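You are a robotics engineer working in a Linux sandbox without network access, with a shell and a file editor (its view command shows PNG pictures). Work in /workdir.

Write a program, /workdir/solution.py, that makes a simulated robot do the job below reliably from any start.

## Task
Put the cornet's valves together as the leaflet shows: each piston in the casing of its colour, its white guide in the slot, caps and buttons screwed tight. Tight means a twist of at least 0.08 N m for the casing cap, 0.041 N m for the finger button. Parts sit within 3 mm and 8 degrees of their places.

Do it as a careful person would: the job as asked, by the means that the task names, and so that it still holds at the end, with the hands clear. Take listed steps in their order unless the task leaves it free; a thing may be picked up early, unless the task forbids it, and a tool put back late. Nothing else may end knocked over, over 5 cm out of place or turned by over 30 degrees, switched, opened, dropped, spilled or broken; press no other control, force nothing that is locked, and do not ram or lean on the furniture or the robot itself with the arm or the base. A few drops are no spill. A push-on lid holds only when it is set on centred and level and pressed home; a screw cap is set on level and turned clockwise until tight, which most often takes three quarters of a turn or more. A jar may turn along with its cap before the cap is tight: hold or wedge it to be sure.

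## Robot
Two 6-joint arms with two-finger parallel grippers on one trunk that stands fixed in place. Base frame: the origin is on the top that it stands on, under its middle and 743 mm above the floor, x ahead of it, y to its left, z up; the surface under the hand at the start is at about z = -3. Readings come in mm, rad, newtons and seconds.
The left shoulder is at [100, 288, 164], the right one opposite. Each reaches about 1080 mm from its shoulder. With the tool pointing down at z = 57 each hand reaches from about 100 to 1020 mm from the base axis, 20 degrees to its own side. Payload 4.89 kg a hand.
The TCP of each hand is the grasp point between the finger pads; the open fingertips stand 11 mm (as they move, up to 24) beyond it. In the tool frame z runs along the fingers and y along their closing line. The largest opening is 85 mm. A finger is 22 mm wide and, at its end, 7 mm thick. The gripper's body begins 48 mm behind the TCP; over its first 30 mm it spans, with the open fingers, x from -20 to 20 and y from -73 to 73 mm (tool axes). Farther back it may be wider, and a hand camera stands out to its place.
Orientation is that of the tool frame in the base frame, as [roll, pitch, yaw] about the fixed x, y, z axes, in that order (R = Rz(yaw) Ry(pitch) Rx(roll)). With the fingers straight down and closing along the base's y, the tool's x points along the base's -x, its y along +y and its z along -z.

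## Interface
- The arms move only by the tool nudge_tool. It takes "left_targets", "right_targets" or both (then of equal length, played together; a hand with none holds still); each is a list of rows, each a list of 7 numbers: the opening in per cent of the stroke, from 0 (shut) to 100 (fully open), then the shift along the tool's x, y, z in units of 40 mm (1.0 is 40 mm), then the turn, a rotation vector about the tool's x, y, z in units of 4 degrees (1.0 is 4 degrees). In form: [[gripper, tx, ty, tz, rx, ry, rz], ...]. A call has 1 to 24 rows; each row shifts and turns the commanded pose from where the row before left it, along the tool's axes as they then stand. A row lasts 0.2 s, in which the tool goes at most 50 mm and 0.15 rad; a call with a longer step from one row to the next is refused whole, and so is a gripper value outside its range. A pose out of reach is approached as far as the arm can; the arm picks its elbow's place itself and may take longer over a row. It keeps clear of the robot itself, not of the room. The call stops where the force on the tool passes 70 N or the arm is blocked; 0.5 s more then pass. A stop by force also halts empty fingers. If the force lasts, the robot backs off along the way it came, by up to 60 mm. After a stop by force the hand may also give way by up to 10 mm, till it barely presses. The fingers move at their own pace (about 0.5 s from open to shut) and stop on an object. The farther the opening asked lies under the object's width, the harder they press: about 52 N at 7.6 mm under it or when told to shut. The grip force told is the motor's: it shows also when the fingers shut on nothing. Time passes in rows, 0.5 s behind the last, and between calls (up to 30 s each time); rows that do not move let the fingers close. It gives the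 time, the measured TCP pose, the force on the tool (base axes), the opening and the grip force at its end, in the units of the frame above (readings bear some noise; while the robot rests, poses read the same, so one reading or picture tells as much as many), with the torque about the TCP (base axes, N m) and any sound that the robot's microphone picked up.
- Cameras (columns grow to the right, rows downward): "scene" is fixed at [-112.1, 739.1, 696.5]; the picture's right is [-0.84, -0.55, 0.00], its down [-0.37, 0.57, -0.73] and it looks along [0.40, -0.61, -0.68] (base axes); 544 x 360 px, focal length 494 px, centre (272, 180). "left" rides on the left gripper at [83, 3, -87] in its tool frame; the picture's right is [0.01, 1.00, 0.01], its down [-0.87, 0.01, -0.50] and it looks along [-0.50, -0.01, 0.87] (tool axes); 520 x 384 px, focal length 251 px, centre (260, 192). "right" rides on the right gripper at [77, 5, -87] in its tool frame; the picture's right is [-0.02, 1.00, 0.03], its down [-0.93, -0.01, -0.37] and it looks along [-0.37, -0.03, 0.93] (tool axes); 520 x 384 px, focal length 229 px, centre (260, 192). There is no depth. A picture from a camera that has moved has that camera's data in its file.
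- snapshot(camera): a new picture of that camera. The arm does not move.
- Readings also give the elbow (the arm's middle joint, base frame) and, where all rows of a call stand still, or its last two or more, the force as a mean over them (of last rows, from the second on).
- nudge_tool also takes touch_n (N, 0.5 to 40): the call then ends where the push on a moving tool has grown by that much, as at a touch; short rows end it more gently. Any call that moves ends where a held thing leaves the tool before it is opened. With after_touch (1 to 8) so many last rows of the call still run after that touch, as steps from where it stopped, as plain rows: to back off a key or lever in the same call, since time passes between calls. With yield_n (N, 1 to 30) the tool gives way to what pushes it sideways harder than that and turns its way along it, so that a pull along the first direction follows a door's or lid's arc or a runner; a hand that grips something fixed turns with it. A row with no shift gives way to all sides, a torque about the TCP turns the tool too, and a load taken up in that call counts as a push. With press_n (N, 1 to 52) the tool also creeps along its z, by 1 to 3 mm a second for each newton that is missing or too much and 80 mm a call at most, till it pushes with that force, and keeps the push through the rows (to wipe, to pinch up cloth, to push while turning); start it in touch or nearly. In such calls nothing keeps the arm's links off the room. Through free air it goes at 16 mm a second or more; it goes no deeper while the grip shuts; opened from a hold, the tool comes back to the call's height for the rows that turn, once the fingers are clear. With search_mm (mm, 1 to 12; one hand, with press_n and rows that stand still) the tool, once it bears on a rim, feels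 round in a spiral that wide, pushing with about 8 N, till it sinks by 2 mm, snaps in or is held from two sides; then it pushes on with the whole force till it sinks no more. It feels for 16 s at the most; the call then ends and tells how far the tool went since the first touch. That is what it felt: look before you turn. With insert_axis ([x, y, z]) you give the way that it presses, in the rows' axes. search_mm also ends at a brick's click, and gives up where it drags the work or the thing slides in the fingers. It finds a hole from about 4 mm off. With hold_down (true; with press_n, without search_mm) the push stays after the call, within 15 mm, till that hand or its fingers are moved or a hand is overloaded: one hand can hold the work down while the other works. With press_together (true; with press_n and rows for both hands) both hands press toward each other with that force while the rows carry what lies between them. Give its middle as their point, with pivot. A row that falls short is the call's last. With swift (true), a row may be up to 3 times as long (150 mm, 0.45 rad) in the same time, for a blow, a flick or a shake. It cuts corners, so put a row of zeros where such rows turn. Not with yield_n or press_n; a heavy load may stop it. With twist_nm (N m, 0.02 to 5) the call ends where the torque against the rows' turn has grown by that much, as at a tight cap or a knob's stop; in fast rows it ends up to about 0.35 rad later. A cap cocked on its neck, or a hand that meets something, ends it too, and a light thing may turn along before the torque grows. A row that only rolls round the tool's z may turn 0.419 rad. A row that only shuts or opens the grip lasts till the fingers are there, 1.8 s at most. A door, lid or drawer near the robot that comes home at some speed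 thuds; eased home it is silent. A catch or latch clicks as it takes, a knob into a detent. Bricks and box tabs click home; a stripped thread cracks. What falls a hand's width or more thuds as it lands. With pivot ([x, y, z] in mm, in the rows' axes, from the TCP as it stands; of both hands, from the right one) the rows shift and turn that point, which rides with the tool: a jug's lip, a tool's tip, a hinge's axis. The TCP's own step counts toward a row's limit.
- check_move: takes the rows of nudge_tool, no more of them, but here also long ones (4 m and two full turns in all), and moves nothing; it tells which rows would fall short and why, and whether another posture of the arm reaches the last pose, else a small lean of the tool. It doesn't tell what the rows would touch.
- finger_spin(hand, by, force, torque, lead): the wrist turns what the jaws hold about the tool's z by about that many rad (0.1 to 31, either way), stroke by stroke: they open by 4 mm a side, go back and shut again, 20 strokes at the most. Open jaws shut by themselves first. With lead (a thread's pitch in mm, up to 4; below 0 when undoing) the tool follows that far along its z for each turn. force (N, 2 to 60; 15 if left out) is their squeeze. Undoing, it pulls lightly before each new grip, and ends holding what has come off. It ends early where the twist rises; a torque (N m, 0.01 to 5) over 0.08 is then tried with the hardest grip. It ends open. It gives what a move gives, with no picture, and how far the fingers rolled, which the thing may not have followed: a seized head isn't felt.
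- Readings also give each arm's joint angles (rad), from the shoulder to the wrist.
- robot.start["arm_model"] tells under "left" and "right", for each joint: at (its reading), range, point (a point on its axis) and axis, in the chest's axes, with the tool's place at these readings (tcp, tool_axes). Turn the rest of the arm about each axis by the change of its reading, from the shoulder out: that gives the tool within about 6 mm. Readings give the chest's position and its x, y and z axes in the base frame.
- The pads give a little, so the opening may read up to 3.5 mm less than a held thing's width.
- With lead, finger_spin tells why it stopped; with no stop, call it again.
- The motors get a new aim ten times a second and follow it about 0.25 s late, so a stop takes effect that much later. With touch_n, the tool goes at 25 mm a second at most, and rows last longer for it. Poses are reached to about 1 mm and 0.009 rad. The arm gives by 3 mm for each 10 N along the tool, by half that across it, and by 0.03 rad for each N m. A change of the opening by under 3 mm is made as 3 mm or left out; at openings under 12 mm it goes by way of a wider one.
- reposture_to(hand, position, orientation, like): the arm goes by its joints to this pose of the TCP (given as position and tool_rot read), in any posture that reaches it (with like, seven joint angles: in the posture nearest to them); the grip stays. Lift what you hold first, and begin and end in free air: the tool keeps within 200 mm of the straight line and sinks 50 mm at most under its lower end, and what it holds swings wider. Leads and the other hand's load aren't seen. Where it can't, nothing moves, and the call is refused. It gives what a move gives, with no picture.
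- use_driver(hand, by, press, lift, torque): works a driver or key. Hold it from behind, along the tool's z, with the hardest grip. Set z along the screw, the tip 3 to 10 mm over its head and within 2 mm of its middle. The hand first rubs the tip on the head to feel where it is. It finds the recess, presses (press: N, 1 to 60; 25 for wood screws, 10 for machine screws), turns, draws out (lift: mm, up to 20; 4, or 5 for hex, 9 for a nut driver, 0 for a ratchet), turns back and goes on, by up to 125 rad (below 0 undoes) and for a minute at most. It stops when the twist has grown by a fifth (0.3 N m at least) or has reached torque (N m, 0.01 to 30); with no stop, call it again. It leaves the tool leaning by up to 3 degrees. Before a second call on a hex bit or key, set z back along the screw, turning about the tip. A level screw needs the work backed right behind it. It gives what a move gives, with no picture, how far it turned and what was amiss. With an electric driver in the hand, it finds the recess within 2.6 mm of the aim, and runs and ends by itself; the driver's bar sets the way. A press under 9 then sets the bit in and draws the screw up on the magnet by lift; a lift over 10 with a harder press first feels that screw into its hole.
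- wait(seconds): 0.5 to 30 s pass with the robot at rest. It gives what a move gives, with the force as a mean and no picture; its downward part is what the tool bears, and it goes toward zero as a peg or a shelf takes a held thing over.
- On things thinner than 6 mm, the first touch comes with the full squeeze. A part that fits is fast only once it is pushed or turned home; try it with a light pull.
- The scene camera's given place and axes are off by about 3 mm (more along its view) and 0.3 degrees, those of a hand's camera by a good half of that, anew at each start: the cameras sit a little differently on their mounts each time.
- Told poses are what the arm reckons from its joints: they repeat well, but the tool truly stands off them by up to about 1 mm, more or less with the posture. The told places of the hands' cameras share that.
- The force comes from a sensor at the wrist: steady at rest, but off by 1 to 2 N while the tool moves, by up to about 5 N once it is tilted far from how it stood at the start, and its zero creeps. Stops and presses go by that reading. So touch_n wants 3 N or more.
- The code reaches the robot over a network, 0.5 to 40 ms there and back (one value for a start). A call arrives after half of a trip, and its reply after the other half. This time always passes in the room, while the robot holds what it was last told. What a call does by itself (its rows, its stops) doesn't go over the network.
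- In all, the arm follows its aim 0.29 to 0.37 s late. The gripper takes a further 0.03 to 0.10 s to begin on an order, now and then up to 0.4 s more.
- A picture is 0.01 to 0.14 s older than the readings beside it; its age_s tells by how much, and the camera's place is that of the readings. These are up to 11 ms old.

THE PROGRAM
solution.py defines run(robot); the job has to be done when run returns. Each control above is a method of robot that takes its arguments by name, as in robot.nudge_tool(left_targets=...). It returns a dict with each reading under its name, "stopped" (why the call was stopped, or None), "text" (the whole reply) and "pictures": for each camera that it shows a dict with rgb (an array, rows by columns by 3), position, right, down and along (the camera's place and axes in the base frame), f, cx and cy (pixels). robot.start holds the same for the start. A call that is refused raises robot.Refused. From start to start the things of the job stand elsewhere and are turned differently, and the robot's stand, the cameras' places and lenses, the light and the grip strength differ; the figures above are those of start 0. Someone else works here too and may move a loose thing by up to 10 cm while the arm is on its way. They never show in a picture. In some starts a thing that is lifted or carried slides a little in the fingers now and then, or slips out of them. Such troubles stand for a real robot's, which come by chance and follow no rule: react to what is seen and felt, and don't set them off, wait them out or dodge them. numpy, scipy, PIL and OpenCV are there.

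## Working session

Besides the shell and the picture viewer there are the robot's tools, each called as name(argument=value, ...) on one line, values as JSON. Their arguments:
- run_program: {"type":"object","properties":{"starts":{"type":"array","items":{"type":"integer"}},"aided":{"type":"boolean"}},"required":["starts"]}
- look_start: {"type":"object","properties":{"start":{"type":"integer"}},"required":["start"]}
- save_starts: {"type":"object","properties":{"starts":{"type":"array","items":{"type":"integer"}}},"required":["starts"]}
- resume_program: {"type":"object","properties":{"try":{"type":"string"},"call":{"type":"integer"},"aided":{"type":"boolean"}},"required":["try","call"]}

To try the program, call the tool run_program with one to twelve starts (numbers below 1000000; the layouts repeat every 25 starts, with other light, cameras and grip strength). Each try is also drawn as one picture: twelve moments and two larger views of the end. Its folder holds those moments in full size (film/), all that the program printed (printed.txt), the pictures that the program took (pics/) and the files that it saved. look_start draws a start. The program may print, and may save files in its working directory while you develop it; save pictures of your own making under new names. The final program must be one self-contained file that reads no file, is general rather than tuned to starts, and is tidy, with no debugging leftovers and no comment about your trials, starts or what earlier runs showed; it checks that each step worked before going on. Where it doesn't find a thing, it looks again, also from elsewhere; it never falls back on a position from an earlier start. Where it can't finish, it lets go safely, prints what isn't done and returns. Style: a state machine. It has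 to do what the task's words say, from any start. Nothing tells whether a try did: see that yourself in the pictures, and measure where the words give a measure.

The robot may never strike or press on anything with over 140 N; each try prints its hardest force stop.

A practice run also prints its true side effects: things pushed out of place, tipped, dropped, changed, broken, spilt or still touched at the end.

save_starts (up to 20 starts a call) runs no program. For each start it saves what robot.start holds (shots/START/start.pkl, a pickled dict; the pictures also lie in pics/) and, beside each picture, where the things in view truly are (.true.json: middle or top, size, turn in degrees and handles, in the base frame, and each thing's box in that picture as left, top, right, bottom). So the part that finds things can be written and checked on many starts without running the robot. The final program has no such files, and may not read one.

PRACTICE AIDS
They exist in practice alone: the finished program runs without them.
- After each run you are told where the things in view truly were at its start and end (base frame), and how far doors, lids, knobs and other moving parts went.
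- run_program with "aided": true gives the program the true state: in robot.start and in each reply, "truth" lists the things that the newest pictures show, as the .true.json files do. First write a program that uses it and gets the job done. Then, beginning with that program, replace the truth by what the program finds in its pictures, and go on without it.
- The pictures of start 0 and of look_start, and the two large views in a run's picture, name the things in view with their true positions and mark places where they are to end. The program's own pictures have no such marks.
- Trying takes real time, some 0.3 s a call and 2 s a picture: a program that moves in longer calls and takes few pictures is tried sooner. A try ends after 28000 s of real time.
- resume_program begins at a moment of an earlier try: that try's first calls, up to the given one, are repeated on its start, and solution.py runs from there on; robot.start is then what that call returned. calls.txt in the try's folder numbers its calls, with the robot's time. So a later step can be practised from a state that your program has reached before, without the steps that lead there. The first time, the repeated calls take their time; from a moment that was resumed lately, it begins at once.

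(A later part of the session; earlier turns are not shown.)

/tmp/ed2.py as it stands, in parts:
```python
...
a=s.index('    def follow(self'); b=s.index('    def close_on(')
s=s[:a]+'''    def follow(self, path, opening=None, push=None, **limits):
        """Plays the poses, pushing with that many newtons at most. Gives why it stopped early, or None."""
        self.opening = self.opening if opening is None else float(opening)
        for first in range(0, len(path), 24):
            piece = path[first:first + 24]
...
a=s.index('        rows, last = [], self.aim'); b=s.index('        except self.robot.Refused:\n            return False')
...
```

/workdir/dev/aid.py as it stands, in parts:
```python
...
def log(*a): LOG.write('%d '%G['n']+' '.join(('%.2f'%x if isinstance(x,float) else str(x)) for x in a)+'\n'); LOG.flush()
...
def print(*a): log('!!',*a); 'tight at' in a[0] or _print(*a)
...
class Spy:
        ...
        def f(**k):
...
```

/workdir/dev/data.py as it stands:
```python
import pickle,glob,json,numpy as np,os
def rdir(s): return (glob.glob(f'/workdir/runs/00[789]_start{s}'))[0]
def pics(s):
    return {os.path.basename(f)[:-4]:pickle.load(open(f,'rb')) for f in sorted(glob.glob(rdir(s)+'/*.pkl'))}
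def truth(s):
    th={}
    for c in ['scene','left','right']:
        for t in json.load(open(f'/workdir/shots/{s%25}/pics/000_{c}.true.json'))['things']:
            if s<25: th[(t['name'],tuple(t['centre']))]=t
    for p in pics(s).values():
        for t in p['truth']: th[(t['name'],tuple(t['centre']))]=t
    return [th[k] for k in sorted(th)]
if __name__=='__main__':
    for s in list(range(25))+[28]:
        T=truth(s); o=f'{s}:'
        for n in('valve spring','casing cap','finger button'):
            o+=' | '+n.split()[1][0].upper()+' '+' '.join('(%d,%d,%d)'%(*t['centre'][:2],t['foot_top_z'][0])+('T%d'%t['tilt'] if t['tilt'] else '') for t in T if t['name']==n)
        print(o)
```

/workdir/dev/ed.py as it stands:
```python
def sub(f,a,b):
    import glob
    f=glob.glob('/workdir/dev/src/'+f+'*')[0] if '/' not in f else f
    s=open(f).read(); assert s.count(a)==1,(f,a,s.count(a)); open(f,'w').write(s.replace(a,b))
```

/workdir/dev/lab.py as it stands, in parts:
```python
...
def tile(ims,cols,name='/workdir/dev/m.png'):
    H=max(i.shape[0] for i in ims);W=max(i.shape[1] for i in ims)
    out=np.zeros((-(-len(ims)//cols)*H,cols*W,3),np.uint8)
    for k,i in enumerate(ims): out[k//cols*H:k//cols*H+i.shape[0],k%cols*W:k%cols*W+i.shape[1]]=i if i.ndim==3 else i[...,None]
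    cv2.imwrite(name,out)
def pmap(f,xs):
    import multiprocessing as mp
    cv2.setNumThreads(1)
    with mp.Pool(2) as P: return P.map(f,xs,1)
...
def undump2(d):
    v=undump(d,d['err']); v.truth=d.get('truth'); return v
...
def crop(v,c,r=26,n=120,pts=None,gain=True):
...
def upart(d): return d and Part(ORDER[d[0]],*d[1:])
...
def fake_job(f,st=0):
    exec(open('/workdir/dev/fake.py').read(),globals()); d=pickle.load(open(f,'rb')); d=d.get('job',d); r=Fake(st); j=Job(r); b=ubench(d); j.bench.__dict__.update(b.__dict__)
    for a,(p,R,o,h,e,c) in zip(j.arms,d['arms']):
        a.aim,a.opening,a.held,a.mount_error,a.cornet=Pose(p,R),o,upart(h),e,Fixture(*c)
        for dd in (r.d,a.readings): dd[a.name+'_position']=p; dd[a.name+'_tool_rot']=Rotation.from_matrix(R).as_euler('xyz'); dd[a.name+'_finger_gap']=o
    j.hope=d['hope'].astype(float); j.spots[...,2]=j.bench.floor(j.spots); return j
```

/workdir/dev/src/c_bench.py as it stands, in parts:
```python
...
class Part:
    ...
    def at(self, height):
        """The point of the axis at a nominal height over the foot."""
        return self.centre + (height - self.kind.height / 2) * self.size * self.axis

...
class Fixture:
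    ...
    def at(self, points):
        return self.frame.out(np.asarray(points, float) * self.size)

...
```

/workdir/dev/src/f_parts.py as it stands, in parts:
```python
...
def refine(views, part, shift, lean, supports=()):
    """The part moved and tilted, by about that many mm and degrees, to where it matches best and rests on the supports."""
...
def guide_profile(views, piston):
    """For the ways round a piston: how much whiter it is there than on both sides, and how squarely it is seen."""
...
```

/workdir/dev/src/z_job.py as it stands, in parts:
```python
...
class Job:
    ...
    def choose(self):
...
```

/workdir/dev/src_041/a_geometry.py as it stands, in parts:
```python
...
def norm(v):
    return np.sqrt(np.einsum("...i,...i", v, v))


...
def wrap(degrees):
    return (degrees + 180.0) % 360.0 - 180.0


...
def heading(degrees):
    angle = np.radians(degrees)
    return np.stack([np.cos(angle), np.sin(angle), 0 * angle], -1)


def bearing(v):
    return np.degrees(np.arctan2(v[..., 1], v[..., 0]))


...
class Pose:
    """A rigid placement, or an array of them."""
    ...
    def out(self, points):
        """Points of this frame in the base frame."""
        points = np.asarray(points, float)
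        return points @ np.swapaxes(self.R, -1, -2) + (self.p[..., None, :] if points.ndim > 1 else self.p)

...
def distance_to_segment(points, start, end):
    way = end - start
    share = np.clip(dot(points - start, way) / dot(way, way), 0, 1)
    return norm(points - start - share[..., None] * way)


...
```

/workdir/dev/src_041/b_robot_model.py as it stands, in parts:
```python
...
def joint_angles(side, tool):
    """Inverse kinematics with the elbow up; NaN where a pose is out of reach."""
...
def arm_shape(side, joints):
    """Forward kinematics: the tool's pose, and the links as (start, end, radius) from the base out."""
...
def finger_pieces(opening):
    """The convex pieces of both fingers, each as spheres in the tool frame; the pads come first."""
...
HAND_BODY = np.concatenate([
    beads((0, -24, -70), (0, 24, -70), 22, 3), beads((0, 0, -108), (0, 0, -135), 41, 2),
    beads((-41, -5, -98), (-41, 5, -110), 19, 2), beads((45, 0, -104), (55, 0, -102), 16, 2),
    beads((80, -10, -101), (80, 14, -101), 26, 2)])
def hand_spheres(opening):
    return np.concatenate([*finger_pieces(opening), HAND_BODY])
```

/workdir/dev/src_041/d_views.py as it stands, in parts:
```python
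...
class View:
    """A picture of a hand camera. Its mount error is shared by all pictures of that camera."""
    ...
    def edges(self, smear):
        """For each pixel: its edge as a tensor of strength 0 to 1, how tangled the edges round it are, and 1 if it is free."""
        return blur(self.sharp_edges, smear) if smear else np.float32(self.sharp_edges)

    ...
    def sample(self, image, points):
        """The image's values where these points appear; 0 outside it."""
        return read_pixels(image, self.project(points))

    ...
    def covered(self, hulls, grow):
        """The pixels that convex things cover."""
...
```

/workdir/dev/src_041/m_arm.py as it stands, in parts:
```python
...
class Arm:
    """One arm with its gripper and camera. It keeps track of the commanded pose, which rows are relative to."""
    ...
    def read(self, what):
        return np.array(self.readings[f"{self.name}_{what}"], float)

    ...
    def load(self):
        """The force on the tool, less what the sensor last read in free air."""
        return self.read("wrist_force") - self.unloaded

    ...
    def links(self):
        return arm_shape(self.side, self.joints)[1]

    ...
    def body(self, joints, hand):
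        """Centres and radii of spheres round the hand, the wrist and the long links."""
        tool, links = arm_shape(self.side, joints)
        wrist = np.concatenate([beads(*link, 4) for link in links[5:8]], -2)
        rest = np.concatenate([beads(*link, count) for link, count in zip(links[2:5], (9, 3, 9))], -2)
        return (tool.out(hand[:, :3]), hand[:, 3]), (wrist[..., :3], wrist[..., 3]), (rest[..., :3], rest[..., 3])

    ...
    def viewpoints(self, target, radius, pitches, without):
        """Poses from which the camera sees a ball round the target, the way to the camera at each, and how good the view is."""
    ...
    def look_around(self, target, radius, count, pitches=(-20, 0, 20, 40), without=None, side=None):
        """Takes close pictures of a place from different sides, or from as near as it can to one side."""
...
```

View /workdir/dev/m.png

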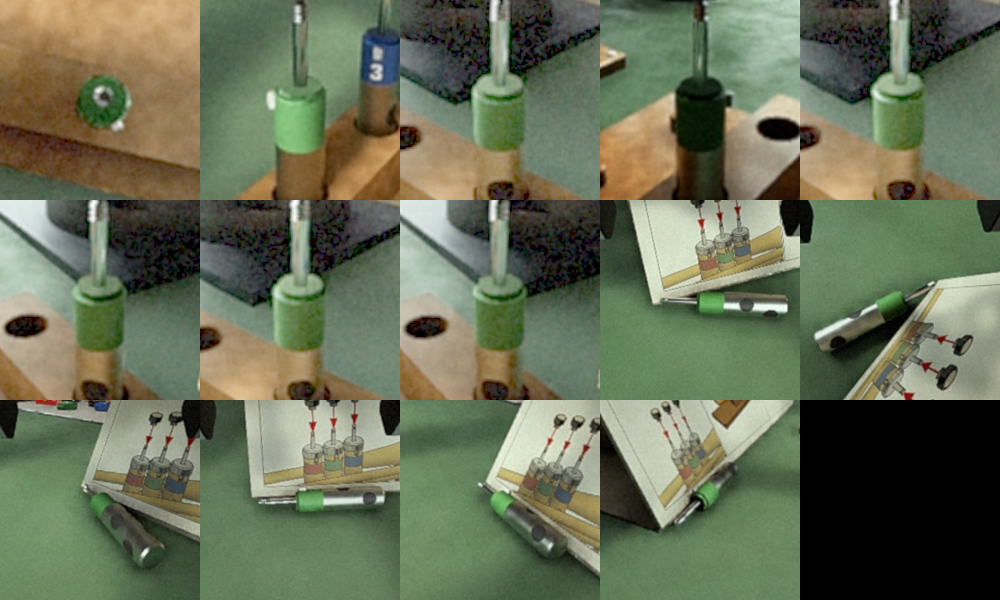

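```bash
cd /workdir; grep -ho "short by [0-9.]* mm and [0-9.]* rad" runs/03[5-9]*/log.txt runs/04*/log.txt | awk '{print $3, $6}' | sort -n | uniq | awk '$1<14 && $2<0.13' | tr '\n' ';'; echo; cat dev/fake.py; cat dev/src/b_robot_model.py; cat dev/t_det.py; cat dev/t_route.py
```

```text
0.0 0.105;1.0 0.052;1.0 0.07;1.0 0.105;1.0 0.122;2.0 0.07;2.0 0.087;2.0 0.105;2.0 0.122;3.0 0.0;3.0 0.017;3.0 0.035;3.0 0.07;3.0 0.087;3.0 0.105;3.0 0.122;4.0 0.0;4.0 0.017;4.0 0.035;4.0 0.052;4.0 0.07;4.0 0.087;4.0 0.105;5.0 0.0;5.0 0.017;5.0 0.035;5.0 0.052;6.0 0.0;6.0 0.017;6.0 0.035;6.0 0.052;6.0 0.07;7.0 0.0;7.0 0.017;7.0 0.035;7.0 0.052;7.0 0.105;8.0 0.0;8.0 0.017;8.0 0.035;8.0 0.052;8.0 0.07;9.0 0.0;9.0 0.017;9.0 0.035;9.0 0.07;9.0 0.105;10.0 0.0;10.0 0.035;10.0 0.052;10.0 0.087;11.0 0.0;11.0 0.017;11.0 0.035;11.0 0.07;11.0 0.087;12.0 0.0;12.0 0.017;12.0 0.035;12.0 0.052;12.0 0.07;12.0 0.105;12.0 0.122;13.0 0.0;13.0 0.017;13.0 0.052;13.0 0.07;13.0 0.087;13.0 0.105;
class Fake:
    class Refused(Exception): pass
    def __init__(s,st): s.start=pickle.load(open(f'/workdir/shots/{st}/start.pkl','rb')); s.d=dict(s.start); s.rows=0
    def nudge_tool(s,**kw):
        for h in SIDES:
            if h+'_targets' in kw:
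                p=np.array(s.d[h+'_position']);R=Rotation.from_euler('xyz',s.d[h+'_tool_rot'])
                for r in kw[h+'_targets']: p=p+R.apply(r[1:4])*40; R=R*Rotation.from_rotvec(np.radians(r[4:])*4); s.rows+=1
                s.d[h+'_position']=p; s.d[h+'_tool_rot']=R.as_euler('xyz'); s.d[h+'_finger_gap']=r[0]*.85
        return s.d
    def check_move(s,**kw): return dict(text='ok')
    def snapshot(s,camera): return s.start
    def wait(s,seconds): return s.d


# ------------------------------------------------------------------------------------- robot model

SIDES = {"left": 1, "right": -1}
UPPER_ARM, FOREARM, WRIST_ASIDE, WRIST_LINK, TOOL_LENGTH = 425.0, 392.0, 134.0, 100.0, 242.0
JOINT_LOW = np.array([-2.9, -1.6, 0.3, -1.1, 0.35, -3.0])
JOINT_HIGH = np.array([2.9, 1.9, 2.82, 4.7, 2.8, 3.0])
JOINT_STEP = math.radians(0.1)
FULL_OPENING = 85.0
PAD_HALF_WIDTH = 11.0
MAST = (np.array([0.0, 0.0, 70.0]), np.array([-175.0, 0.0, 860.0]), 22)
CAMERA_PLACE = np.array([80.0, 3.0, -87.0])


def arm_base(side):
    return np.array([60.0, 420.0 * side, 164.0])


def joint_angles(side, tool):
    """Inverse kinematics with the elbow up; NaN where a pose is out of reach."""
    z, x = tool.R[..., 2], tool.R[..., 0]
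    wrist = tool.p - TOOL_LENGTH * z - arm_base(side)
    with np.errstate(invalid="ignore"):
        swing = bearing(wrist) + side * np.degrees(np.arcsin(WRIST_ASIDE / norm(wrist[..., :2])))
        ahead = heading(swing)
        inward = -side * np.cross(UP, ahead)
        link = unit(side * np.cross(inward, z))
        reach = wrist - WRIST_LINK * link
        a, c = dot(reach, ahead), reach[..., 2]
        elbow = np.arccos((a * a + c * c - UPPER_ARM ** 2 - FOREARM ** 2) / (2 * UPPER_ARM * FOREARM))
    shoulder = np.arctan2(a, c) - np.arctan2(FOREARM * np.sin(elbow), UPPER_ARM + FOREARM * np.cos(elbow))
    bend = shoulder + elbow - np.arctan2(-link[..., 2], dot(link, ahead))
    roll = -side * np.arctan2(dot(np.cross(-link, x), z), dot(-link, x))
    return np.stack([-side * np.radians(swing), shoulder, elbow, bend, np.arccos(np.clip(dot(z, inward), -1, 1)), roll], -1)


def arm_shape(side, joints):
    """Forward kinematics: the tool's pose, and the links as (start, end, radius) from the base out."""
    swing, shoulder, elbow, bend, tip, roll = np.moveaxis(joints[..., None], -2, 0)
    ahead = heading(np.degrees(-side * swing[..., 0]))
    inward = -side * np.cross(UP, ahead)
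    base = arm_base(side) + 0 * ahead
    knee = base + UPPER_ARM * (np.sin(shoulder) * ahead + np.cos(shoulder) * UP)
    cuff = knee + FOREARM * (np.sin(shoulder + elbow) * ahead + np.cos(shoulder + elbow) * UP)
    link = np.cos(shoulder + elbow - bend) * ahead - np.sin(shoulder + elbow - bend) * UP
    wrist = cuff + WRIST_ASIDE * inward + WRIST_LINK * link
    z = np.cos(tip) * inward + np.sin(tip) * side * np.cross(link, inward)
    x = -np.cos(roll) * link + side * np.sin(roll) * np.cross(z, link)
    links = [(base - 170 * UP, base + 20 * UP, 62), (base + 38 * inward, base + 158 * inward, 52),
             (base + 138 * inward, knee + 138 * inward, 55), (knee + 27 * inward, knee + 150 * inward, 58),
             (knee + 7 * inward, cuff + 7 * inward, 45), (cuff - 13 * inward, cuff + 127 * inward, 50),
             (wrist - 120 * link, wrist, 42), (wrist - 20 * z, wrist + 70 * z, 42), (wrist + 130 * z + 30 * x, wrist + 200 * z, 85)]
    return Pose(wrist + TOOL_LENGTH * z, np.stack([x, np.cross(z, x), z], -1)), links


def fingertip(opening):
    """How far the fingertips stand beyond the TCP."""
    return math.sqrt(57.15 ** 2 - (opening / 2 - 5.1) ** 2) - 32.2


def beads(start, end, radius, count):
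    """Spheres (x, y, z, radius) along a line."""
    share = np.linspace(0, 1, count)[:, None]
    centres = np.asarray(start, float)[..., None, :] * (1 - share) + np.asarray(end, float)[..., None, :] * share
    return np.concatenate([centres, np.full((*centres.shape[:-1], 1), float(radius))], -1)


def finger_pieces(opening):
    """The convex pieces of both fingers, each as spheres in the tool frame; the pads come first."""
    y, tip = opening / 2, fingertip(opening)
    pad = [beads((-PAD_HALF_WIDTH, y + back, tip - up), (PAD_HALF_WIDTH, y + back, tip - up), 0, 3 if up else 5)
           for back in (0, 7.3) for up in (0, 8, 18, 36)]
    pad_back = [beads((x, y + 9, tip - 11), (x, y + 10, tip - 40), 4.5, 4) for x in (-5, 5)]
    knuckle = [beads((x, y + 10, tip - 43), (x, y + 25, tip - 48), 7, 2) for x in (-8, 8)]
    outer = [beads((x, y + 25, tip - 48), (x, 52 + y / 3, -66 - y / 3), 8, 4) for x in (-7, 7)]
    inner = [beads((x, y + 8, tip - 44), (x, 13, -80), 7, 3) for x in (-13, 13)]
    return [np.concatenate(piece) * [1, sign, 1, 1] for piece in (pad, pad_back, knuckle, outer, inner) for sign in (1, -1)]


HAND_BODY = np.concatenate([
    beads((0, -24, -70), (0, 24, -70), 22, 3), beads((0, 0, -108), (0, 0, -135), 41, 2),
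    beads((-41, -5, -98), (-41, 5, -110), 19, 2), beads((45, 0, -104), (55, 0, -102), 16, 2),
    beads((80, -10, -101), (80, 14, -101), 26, 2)])


def hand_spheres(opening):
    return np.concatenate([*finger_pieces(opening), HAND_BODY])
exec(open('dev/lab.py').read())
def one(d):
    j=fake_job(sorted(glob.glob(d+'/job*.pkl'))[0]); V=[undump2(x) for x in pickle.load(open(d+'/overview.pkl','rb')).values()]; t0=time.process_time()
    j.bench.parts=[p for p in j.bench.parts if p.kind is PISTON]; j.take_stock(V,0.2); R=j.bench.parts[3:]
    T=list({tuple(t['centre']):t for v in V for t in v.truth if t['name'].split()[-1] in('spring','cap','button')}.values()); o=''
    for i,p in enumerate(R):
        t=[t for t in T if norm((p.centre-t['centre'])[:2])<12]
        if t: o+=' [%s%s>%s%s/%d]'%(t[0]['name'].split()[1][0],t[0]['tilt'] or '',p.kind.name[0],int(p.straightened().tilt) or '',p.strength); T.remove(t[0])
        elif i<15: o+=' %s%d/%d'%(p.kind.name[0],p.tilt,p.strength)
    print(d[5:],o,'n',len(R),'MISSED' if T else '',[(t['name'],t['centre']) for t in T],'%.1f'%(time.process_time()-t0)); View.edges.cache_clear()
pmap(one,[os.path.dirname(f) for f in sorted(glob.glob('runs/035*/overview.pkl'))]+['runs/032_start%d'%s for s in(27,29,39,45)]+glob.glob('runs/029_*'))
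exec(open('dev/lab.py').read()); import re
Arm.grips=lambda a,p:True; Job.check_piston_in_hand=lambda j:None
cases=[]
for d in sorted(glob.glob('runs/'+sys.argv[1])):
    for l in open(d+'/log.txt'):
        w=l.split()
        if len(w)<2: continue
        if w[1]=='CHOOSE': kind,col=w[2:4]
        if w[1]=='views': n=int(w[0])
        if w[1]=='piston': g=int(w[0])
        if w[1]=='PICK': cases.append((d,n,kind,col,g if kind=='piston' else 0))
if len(sys.argv)>2: cases=[c for c in cases if str(c[1]) in sys.argv[2:]]
ST=[]; _d=dijkstra; _r=Arm.routes; DETOUR=float(os.environ.get('D',DETOUR))
def dijkstra(*a,**k): ST[-1][0]+=1; return _d(*a,**k)
def route(a,g):
    ST.append([0,'X'])
    for r in _r(a,g): ST[-1][1]='/%d'%len(r); yield r
Arm.routes=route
def one(c):
    d,n,kind,col,g=c; f='%s/views%04d.pkl'%(d,n); j=fake_job(f); b=j.bench; cf='/tmp/part_%s_%d.pkl'%(d[5:],n)
    if g: p=upart(pickle.load(open('%s/guide%04d.pkl'%(d,g),'rb'))['part']); col=p.colour
    else:
        if not os.path.exists(cf):
            V,place,_=vset(f); p=recognise(V,b,place,[k for k in ORDER if k.name==kind]).straightened(); pickle.dump((ORDER.index(p.kind),p.size,p.centre,p.axis),open(cf,'wb'))
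        p=upart(pickle.load(open(cf,'rb')))
    b.note(p); j.part,j.kind,j.valve=p,p.kind,[v for v in b.valves if v.colour==col][0]; del ST[:]; t0=time.time(); o=''
    try:
        j.pick(); ST.append(['|','']); s=j.carry()
        if s is State.SET_DOWN: ST.append(['|SD','']); j.set_down()
    except Setback as e: o=' !!!! '+str(e)
    S=' '.join('%s%s'%tuple(x) for x in ST)
    if o or 'X' in S or 'SD' in S or time.time()-t0>6 or len(sys.argv)>2: print(d[5:],n,kind,'T%d'%p.tilt,j.arm.name[0],S[:150],'%ds'%(time.time()-t0),o)
pmap(one,cases); print(len(cases),'cases')
```

```bash
cd /workdir; cat > dev/t.py <<'E'
exec(open('dev/lab.py').read())
def spare(a,poses):
    J=joint_angles(a.side,poses); hand=hand_spheres(85); groups,links=a.body(J,hand),arm_shape(a.side,J)[1]
    return np.array([(distance_to_segment(c,s[...,None,:],e[...,None,:])-r-R).min(-1) for (c,r),(s,e,R) in itertools.product(groups[:2],links[:3])]).T
j=fake_job('runs/043_start65/job0270.pkl'); j.choose(); a=j.arm
_go=Arm.go
def go(a,path):
    print(a.name); 
    for q,s,J in zip(path,spare(a,path),joint_angles(a.side,path)): print('  ',q.p.round(),Rotation.from_matrix(q.R).as_euler('xyz'),s.round(),J)
    _go(a,path)
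Arm.go=go
a.look_around(j.part.at(62),10,2,without=j.part)
P=Pose(np.array([[229.7,260.5,65.6],[250.4,269.3,81.8]]),Rotation.from_euler('xyz',[[3.127,.675,-2.365],[3.136,.698,-2.362]]).as_matrix()); print(spare(a,P),joint_angles(1,P))
E
OMP_NUM_THREADS=1 python3 dev/t.py | tail -18; sed -n '273,284p' runs/043_start65/calls.txt
```

```text
   [297. 267. 100.] [ 3.14 -0.35 -3.14] [156. 135. 131. 183. 203. 158.] [ 0.06 -0.22  2.38  1.81  1.55  0.06]
   [293. 267.  91.] [ 3.14 -0.35  3.14] [151. 128. 126. 174. 194. 151.] [ 0.06 -0.21  2.4   1.84  1.55  0.06]
left
   [285. 267.  87.] [ 3.04 -0.31 -3.07] [149. 124. 121. 166. 186. 145.] [ 0.12 -0.22  2.42  1.88  1.61  0.18]
   [279. 267.  84.] [ 2.96 -0.25 -3.  ] [148. 121. 118. 157. 177. 138.] [ 0.18 -0.23  2.44  1.92  1.67  0.31]
   [274. 268.  82.] [ 2.89 -0.17 -2.95] [147. 118. 115. 149. 168. 131.] [ 0.24 -0.24  2.46  1.96  1.73  0.44]
   [269. 269.  81.] [ 2.83 -0.08 -2.89] [147. 117. 114. 141. 159. 124.] [ 0.31 -0.25  2.49  2.    1.79  0.57]
   [265. 269.  81.] [ 2.8   0.01 -2.85] [141. 117. 114. 132. 150. 117.] [ 0.37 -0.26  2.51  2.04  1.85  0.69]
   [262. 269.  82.] [ 2.78  0.12 -2.8 ] [134. 119. 116. 124. 142. 110.] [ 0.43 -0.27  2.53  2.08  1.91  0.82]
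   [259. 268.  84.] [ 2.78  0.23 -2.76] [127. 122. 120. 115. 133. 103.] [ 0.49 -0.28  2.55  2.12  1.97  0.95]
   [257. 268.  88.] [ 2.8   0.33 -2.7 ] [122. 127. 124. 107. 124.  95.] [ 0.55 -0.29  2.57  2.16  2.03  1.07]
   [254. 266.  92.] [ 2.84  0.44 -2.64] [117. 129. 131.  98. 115.  88.] [ 0.61 -0.3   2.6   2.2   2.09  1.2 ]
   [252. 265.  97.] [ 2.91  0.54 -2.57] [113. 125. 138.  90. 106.  80.] [ 0.67 -0.31  2.62  2.24  2.15  1.33]
   [249. 263. 103.] [ 3.01  0.63 -2.47] [110. 121. 145.  81.  97.  73.] [ 0.73 -0.32  2.64  2.28  2.21  1.46]
   [246. 261. 110.] [-3.14  0.7  -2.36] [107. 119. 143.  72.  89.  65.] [ 0.8  -0.33  2.66  2.32  2.27  1.58]
[[ 96.   111.76 135.83  48.2   60.39  40.41]
 [103.74 116.05 141.79  48.71  61.24  41.39]] [[ 0.83 -0.2   2.73  2.49  2.24  1.63]
 [ 0.76 -0.24  2.73  2.51  2.27  1.53]]
273 483.1 s nudge_tool
274 484.5 s wait
275 484.5 s snapshot
276 484.6 s check_move
277 487.7 s nudge_tool
278 487.9 s check_move
279 491.1 s nudge_tool
280 492.4 s wait
281 492.4 s snapshot
282 492.5 s check_move
283 495.6 s nudge_tool
284 495.9 s check_move
```

```bash
cd /workdir; awk '($1>=268 && $1<=300)' runs/043_start65/raw.txt | cut -c1-120; awk '$1>=269 && $1<=300' runs/043_start65/log.txt | cut -c1-200;  cat > dev/t.py <<'E'
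exec(open('dev/lab.py').read())
for n in('0270','0277','0283'):
    j=fake_job('runs/043_start65/job%s.pkl'%n); j.choose(); a=j.arm; print(a.aim.p,j.part.at(62))
    P,S,W=a.viewpoints(j.part.at(62),10,(-20,0,20,40),j.part)
    for i in np.argsort(-W)[:4]: print('  ',P.p[i],Rotation.from_matrix(P.R[i]).as_euler('xyz'),W[i]*100)
E
OMP_NUM_THREADS=1 python3 dev/t.py | tail -18
```

```text
268 {'left_targets': 1} [236.6, -21.5, 185.2] [3.142, 0.002, -2.944] [0.0, -0.7, 0.6] [0.11, -0.01, -0.04] 0.0 None
269 {'left_targets': 21, 'touch_n': 10.0} [237.6, -22.1, 162.1] [3.142, 0.002, -2.944] [0.1, -0.3, 2.4] [0.1, 0.02, 0.01
270 {'left_targets': 2} [237.3, -21.9, 187.2] [-3.14, 0.002, -2.944] [-0.3, -0.6, 0.4] [0.1, -0.05, -0.03] 0.0 None
272 {'left_targets': 16} [298.9, 267.1, 113.6] [3.136, -0.33, -3.136] [3.1, 1.7, 66.7] [0.19, -0.28, 0.08] 0.0 None
273 {'left_targets': 3} [299.3, 267.1, 114.0] [3.133, -0.328, -3.135] [0.0, 0.6, 1.0] [-0.03, -0.04, 0.04] 85.0 None
277 {'left_targets': 12} [229.7, 260.5, 65.6] [3.127, 0.675, -2.365] [-1.8, 0.0, 2.5] [-0.21, -0.04, -0.15] 85.0 None
279 {'left_targets': 12} [300.7, 275.0, 76.6] [-3.138, -0.351, 3.138] [0.2, 0.6, 1.2] [-0.01, -0.06, 0.06] 85.0 None
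283 {'left_targets': 12} [250.4, 269.3, 81.8] [3.136, 0.698, -2.362] [-2.5, 0.3, 2.6] [-0.26, -0.08, -0.22] 85.0 None
285 {'left_targets': 12} [292.9, 266.3, 91.4] [-3.14, -0.349, -3.139] [0.4, 0.4, 1.4] [0.0, -0.01, 0.07] 85.0 None
289 {'left_targets': 12} [246.2, 260.8, 110.1] [-3.136, 0.696, -2.351] [-2.1, -0.3, 2.4] [-0.17, -0.07, -0.16] 85.0 None
293 {'left_targets': 14} [257.6, 260.6, 110.3] [-3.138, 0.697, -0.782] [-0.2, 3.1, 2.8] [-0.48, -0.22, 0.26] 85.0 None
297 {'left_targets': 24} [363.7, 364.3, 359.9] [3.138, 0.005, 2.586] [-0.1, -0.6, 1.3] [0.1, -0.03, -0.03] 85.0 None
298 {'left_targets': 16} [258.2, 273.2, 109.8] [3.14, 0.695, 0.784] [-0.1, 1.5, 1.2] [-0.02, -0.1, 0.15] 85.0 None
269    proud -0.85 True [0.1 0.4 1.8] 0.00
270 CHOOSE piston blue piston[252.4 266.6  44.2] T0 s999
270 EXAMINE left t476 cpu52 mem465
277 !! Setback: the left arm was stopped on its way: the arm fell short.
277 RECOVER left t488 cpu52 mem465
277 CHOOSE piston blue piston[252.4 266.6  44.2] T0 s999
277 EXAMINE left t488 cpu52 mem465
283 !! Setback: the left arm was stopped on its way: the arm fell short.
283 RECOVER left t496 cpu52 mem465
283 CHOOSE piston blue piston[252.4 266.6  44.2] T0 s999
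283 EXAMINE left t496 cpu53 mem465
300   views left 4 [252.4 266.6  58.2] | true green piston [ -1.4  -1.6 -13.2] T0 Y-135.0
[237.45 -22.   187.15] [252.43 266.57  58.23]
   [292.96 266.57  91.37] [ 3.14 -0.35  3.14] 0.7453994037950977
   [279.18 266.57 103.23] [3.14 0.   3.14] 0.7453994037950977
   [291.58 277.06  91.37] [-3.14 -0.35 -2.88] 0.7453994037950977
   [291.58 256.08  91.37] [ 3.14 -0.35  2.88] 0.7453994037950977
[221.47 252.03  80.34] [252.43 266.57  58.23]
   [292.96 266.57  91.37] [ 3.14 -0.35  3.14] 0.7453994037950977
   [279.18 266.57 103.23] [3.14 0.   3.14] 0.7453994037950977
   [291.58 277.06  91.37] [-3.14 -0.35 -2.88] 0.7453994037950977
   [291.58 256.08  91.37] [ 3.14 -0.35  2.88] 0.7453994037950977
[250.4 269.3  81.8] [252.43 266.57  58.23]
   [292.96 266.57  91.37] [ 3.14 -0.35  3.14] 0.7453994037950977
   [279.18 266.57 103.23] [3.14 0.   3.14] 0.7453994037950977
   [291.58 277.06  91.37] [-3.14 -0.35 -2.88] 0.7453994037950977
   [291.58 256.08  91.37] [ 3.14 -0.35  2.88] 0.7453994037950977
```

```bash
cd /workdir; cat > dev/t_force.py <<'E'
import re,glob,sys,numpy as np
for d in sorted(sum((glob.glob('runs/'+p) for p in sys.argv[1:]),[])):
    st={}
    for l in open(d+'/log.txt'):
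        w=l.split()
        if len(w)>2 and w[1].isupper() and w[2] in('left','right') and w[1]!='DISAGREE': st[int(w[0])]=w[1]
    ks=sorted(st); o=[]
    for l in open(d+'/raw.txt'):
        m=re.match(r'(\d+) (\{.*?\}) (\[.*?\]) (\[.*?\]) (\[.*?\]) (\[.*?\]) (\S+) (.*)',l); n=int(m[1]); F=np.linalg.norm(eval(m[5])); s=st[max(k for k in ks if k<n)]
        if F>(28 if s in('INSERT','TIGHTEN','CHECK') else 10): o.append('%d %s %.0f'%(n,s,F))
    if o: print(d[5:],'; '.join(o[:14]))
E
python3 dev/t_force.py '03[589]_*' '04[1-9]_*'
```

```text
038_start36 327 CHECK 39
038_start38 369 INSERT 35
038_start42 319 CHECK 38; 369 CHECK 40
038_start46 721 TIGHTEN 29; 725 TIGHTEN 34; 728 TIGHTEN 34; 729 TIGHTEN 34; 732 TIGHTEN 31; 733 TIGHTEN 34; 736 TIGHTEN 34; 737 TIGHTEN 34; 740 TIGHTEN 32; 741 TIGHTEN 32; 744 TIGHTEN 33; 745 TIGHTEN 32; 748 TIGHTEN 35
039_start25 672 SEARCH 20
041_start25 255 EXAMINE 30; 682 PICK 18
043_start65 272 EXAMINE 67
043_start67 536 PICK 15; 537 PICK 20; 538 PICK 15; 627 PICK 12; 628 PICK 12; 629 PICK 16; 723 PICK 11; 724 PICK 11; 808 PICK 31; 809 PICK 11; 811 PICK 32; 835 PICK 12; 836 PICK 11; 837 PICK 10
```

```bash
cd /workdir/dev; cp -r src src_043; cat > /tmp/e.py <<'E'
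from ed import sub
# masks
sub('d_','''        return np.float16(channels * self.clear_of()[..., None])''','''        return np.float16(channels * self.past_hand[..., None])''')
sub('d_','''    def clear_of(self, solids=(), grow=2):
        """1 where neither the robot nor one of the solids is in the picture."""
        corners = np.array(list(itertools.product((-0.8, 0.8), repeat=3)))
        hand = [self.tool.out((piece[:, None, :3] + piece[:, None, 3:] * corners).reshape(-1, 3))
                for piece in finger_pieces(self.opening) + [HAND_BODY[:3]]]
        robot = self.covered(hand + [link.hull for link in self.arms], 5)
        return (~robot & ~self.covered([solid.hull for solid in solids], grow)).astype(np.float32)
''','''    @functools.cached_property
    def past_hand(self):
        """1 where the camera's own hand is not in the picture."""
        corners = np.array(list(itertools.product((-0.8, 0.8), repeat=3)))
        hand = [self.tool.out((piece[:, None, :3] + piece[:, None, 3:] * corners).reshape(-1, 3))
                for piece in finger_pieces(self.opening) + [HAND_BODY[:3]]]
        return np.float32(~self.covered(hand, 5))

    def clear_of(self, solids=()):
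        """1 where neither the robot nor one of the solids is in the picture."""
        return self.past_hand * ~(self.covered([link.hull for link in self.arms], 5) | self.covered([solid.hull for solid in solids], 2))
''')
sub('e_','''[view.sample(view.clear_of(), points) > 0.99])''','''[view.sample(view.past_hand, points) > 0.99])''')
sub('f_','''view.sample(view.clear_of(), points[0]))''','''view.sample(view.past_hand, points[0]))''')
E
PYTHONPATH=. python3 /tmp/e.py; cd ..; grep -n "clear_of" dev/src/*.py | cut -c1-150; cat > dev/t_guide.py <<'E'
exec(open('dev/lab.py').read())
def one(f):
    D=pickle.load(open(f,'rb')); V=[undump2(v) for v in D['views']]; p=upart(D['part']); q=refine(V[:4],p,(2,2,1),0); View.edges.cache_clear()
    T=[t for v in V for t in v.truth if 'piston' in t['name'] and norm(p.centre-t['centre'])<5]
    if not T: return
    w,c,fa=guide_profile(V,p); i=c.argmax()
    return f[5:],len(V),int(p.strength),int(q.strength),q.colour==T[0]['name'].split()[0],int(wrap(bearing(w[i])-T[0]['yaw']+90)),round(c[i],2),round(fa[i],2),round(norm((q.centre-T[0]['centre'])[:2]),1)
R=[r for r in pmap(one,sorted(glob.glob('runs/04[1-9]*/guide*.pkl'))) if r]
print(len(R),np.mean([r[2:4] for r in R],0),np.std([r[5] for r in R if r[6]>.5]))
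for r in R:
    if r[3]<22 or not r[4] or abs(r[5])>7 or r[6]<.6 or r[1]>6 or r[8]>1.5: print(*r)
E
OMP_NUM_THREADS=1 python3 dev/t_guide.py; cat dev/t_b.py | head -20
```

```text
dev/src/d_views.py:77:    def clear_of(self, solids=()):
dev/src/e_fixtures.py:10:        spots, looks = sift.detectAndCompute(grey, view.clear_of().astype(np.uint8))
dev/src/e_fixtures.py:54:            colour, clear = blur(np.dstack([view.shade, 2 * view.tint]), 1), view.clear_of()
dev/src/e_fixtures.py:69:        clear = (view.sample(view.clear_of(), sheet) > 0.99) & facing
dev/src/e_fixtures.py:145:    clear = view.clear_of(bench.uprights())
dev/src/f_parts.py:133:    views = sorted(views, key=lambda view: norm(view.camera.p - places[1]) / (view.sample(view.clear_of(), places).mean() + 0.0
dev/src/z_job.py:112:            clears = [view.clear_of(taller) for view in views]
92 [42.98 48.15] 31.44733264465088
041_start25/guide0313.pkl 9 15 33 True -135 0.63 0.77 0.6
041_start26/guide0265.pkl 7 45 58 True 5 0.95 0.57 0.9
041_start56/guide0358.pkl 5 41 41 True 6 1.15 0.93 1.6
041_start59/guide0263.pkl 8 33 37 True 4 0.78 0.94 0.9
041_start60/guide0253.pkl 4 31 41 True 1 1.01 0.94 2.1
041_start60/guide0355.pkl 4 40 43 True 0 1.4 0.99 1.9
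041_start60/guide0412.pkl 7 52 55 True 3 0.74 0.61 1.5
041_start87/guide0314.pkl 7 37 52 True 0 0.59 0.65 1.2
042_start25/guide0273.pkl 8 24 43 True -132 0.71 0.75 1.0
042_start25/guide0406.pkl 5 80 80 True 8 0.84 0.87 0.3
042_start51/guide0277.pkl 8 33 43 True 156 0.98 0.83 1.0
042_start53/guide0299.pkl 12 23 38 True -62 0.75 0.69 0.8
042_start53/guide0485.pkl 12 25 44 True -72 0.74 0.71 0.7
042_start54/guide0336.pkl 8 44 51 True 10 0.54 0.56 0.7
042_start54/guide0529.pkl 5 68 68 True 0 0.59 1.0 0.1
042_start55/guide0279.pkl 8 33 40 True 0 0.66 0.61 1.2
042_start57/guide0296.pkl 12 22 30 True 4 0.46 0.94 1.5
042_start57/guide0420.pkl 8 32 38 True 4 0.98 0.88 1.4
042_start58/guide0353.pkl 8 37 45 True 145 0.27 0.77 1.1
042_start64/guide0248.pkl 4 36 47 True 2 1.1 0.94 2.1
042_start64/guide0297.pkl 4 26 36 True 2 1.04 0.98 1.7
043_start65/guide0321.pkl 8 30 38 True 136 0.58 0.75 0.9
043_start67/guide0276.pkl 8 19 29 True -3 1.31 0.99 1.1
043_start69/guide0331.pkl 8 22 37 True 5 0.9 0.63 1.1
043_start70/guide0322.pkl 8 46 46 True 2 1.02 0.67 2.4
043_start74/guide0362.pkl 8 38 56 True -4 0.49 0.54 0.3
043_start96/guide0321.pkl 8 43 54 True 6 0.71 0.57 1.1
exec(open('dev/lab.py').read())
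def one(f):
    D=pickle.load(open(f,'rb')); err={h:np.zeros(6) for h in 'lr'}
    O={h:[undump(D[h+str(i)],err[h]) for i in range(10) if h+str(i) in D] for h in 'lr'}; V=O['l']+O['r']; b=Bench()
    L=find_leaflet(V,b.level)
    for h in 'lr': L=L and calibrate_camera(O[h],L)
    if not L: print(f,'NO LEAFLET'); return
    b.leaflet=L; maps=[wood_map(v,b) for v in V]; spots=grid(*(np.arange(low, high, 3) for low, high in zip(*BENCH_AREA)), b.level + 8); w=mean_over(V,maps,spots)
    o=' | '.join(' '.join('%d'%r[0] for r in wooden_rectangles(spots,w>t)) for t in(.5,.6,.7,.8,.85))
    ok=find_boards(V,b); print(f[5:].split('/')[0],len(V),o,ok,ok and (b.cornet.frame.into(b.rack.origin)[:2].round().tolist(),round(float(wrap(b.rack.yaw-b.cornet.yaw)),1)))
fs={f.split('_start')[1].split('/')[0]:f for f in sorted(glob.glob('runs/*/overview.pkl'))}
pmap(one,list(fs.values()))
```

```bash
cd /workdir; cat > dev/t.py <<'E'
exec(open('dev/lab.py').read())
ims=[]
for f in ['041_start25/guide0313','042_start51/guide0277','042_start53/guide0299','042_start58/guide0353','042_start57/guide0296','042_start54/guide0336','043_start74/guide0362']:
    D=pickle.load(open('runs/'+f+'.pkl','rb')); V=[undump2(v) for v in D['views']]; p=upart(D['part'])
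    T=[t for v in V for t in v.truth if 'piston' in t['name'] and norm(p.centre-t['centre'])<5][0]
    g=p.at(60.7)+10.2*p.size*heading(T['yaw']-90)
    ims+=[crop(v,p.at(60),20,150,g[None]) for v in V[:8]]
tile(ims,8)
E
OMP_NUM_THREADS=1 python3 dev/t.py
```

```text
(no output)
```

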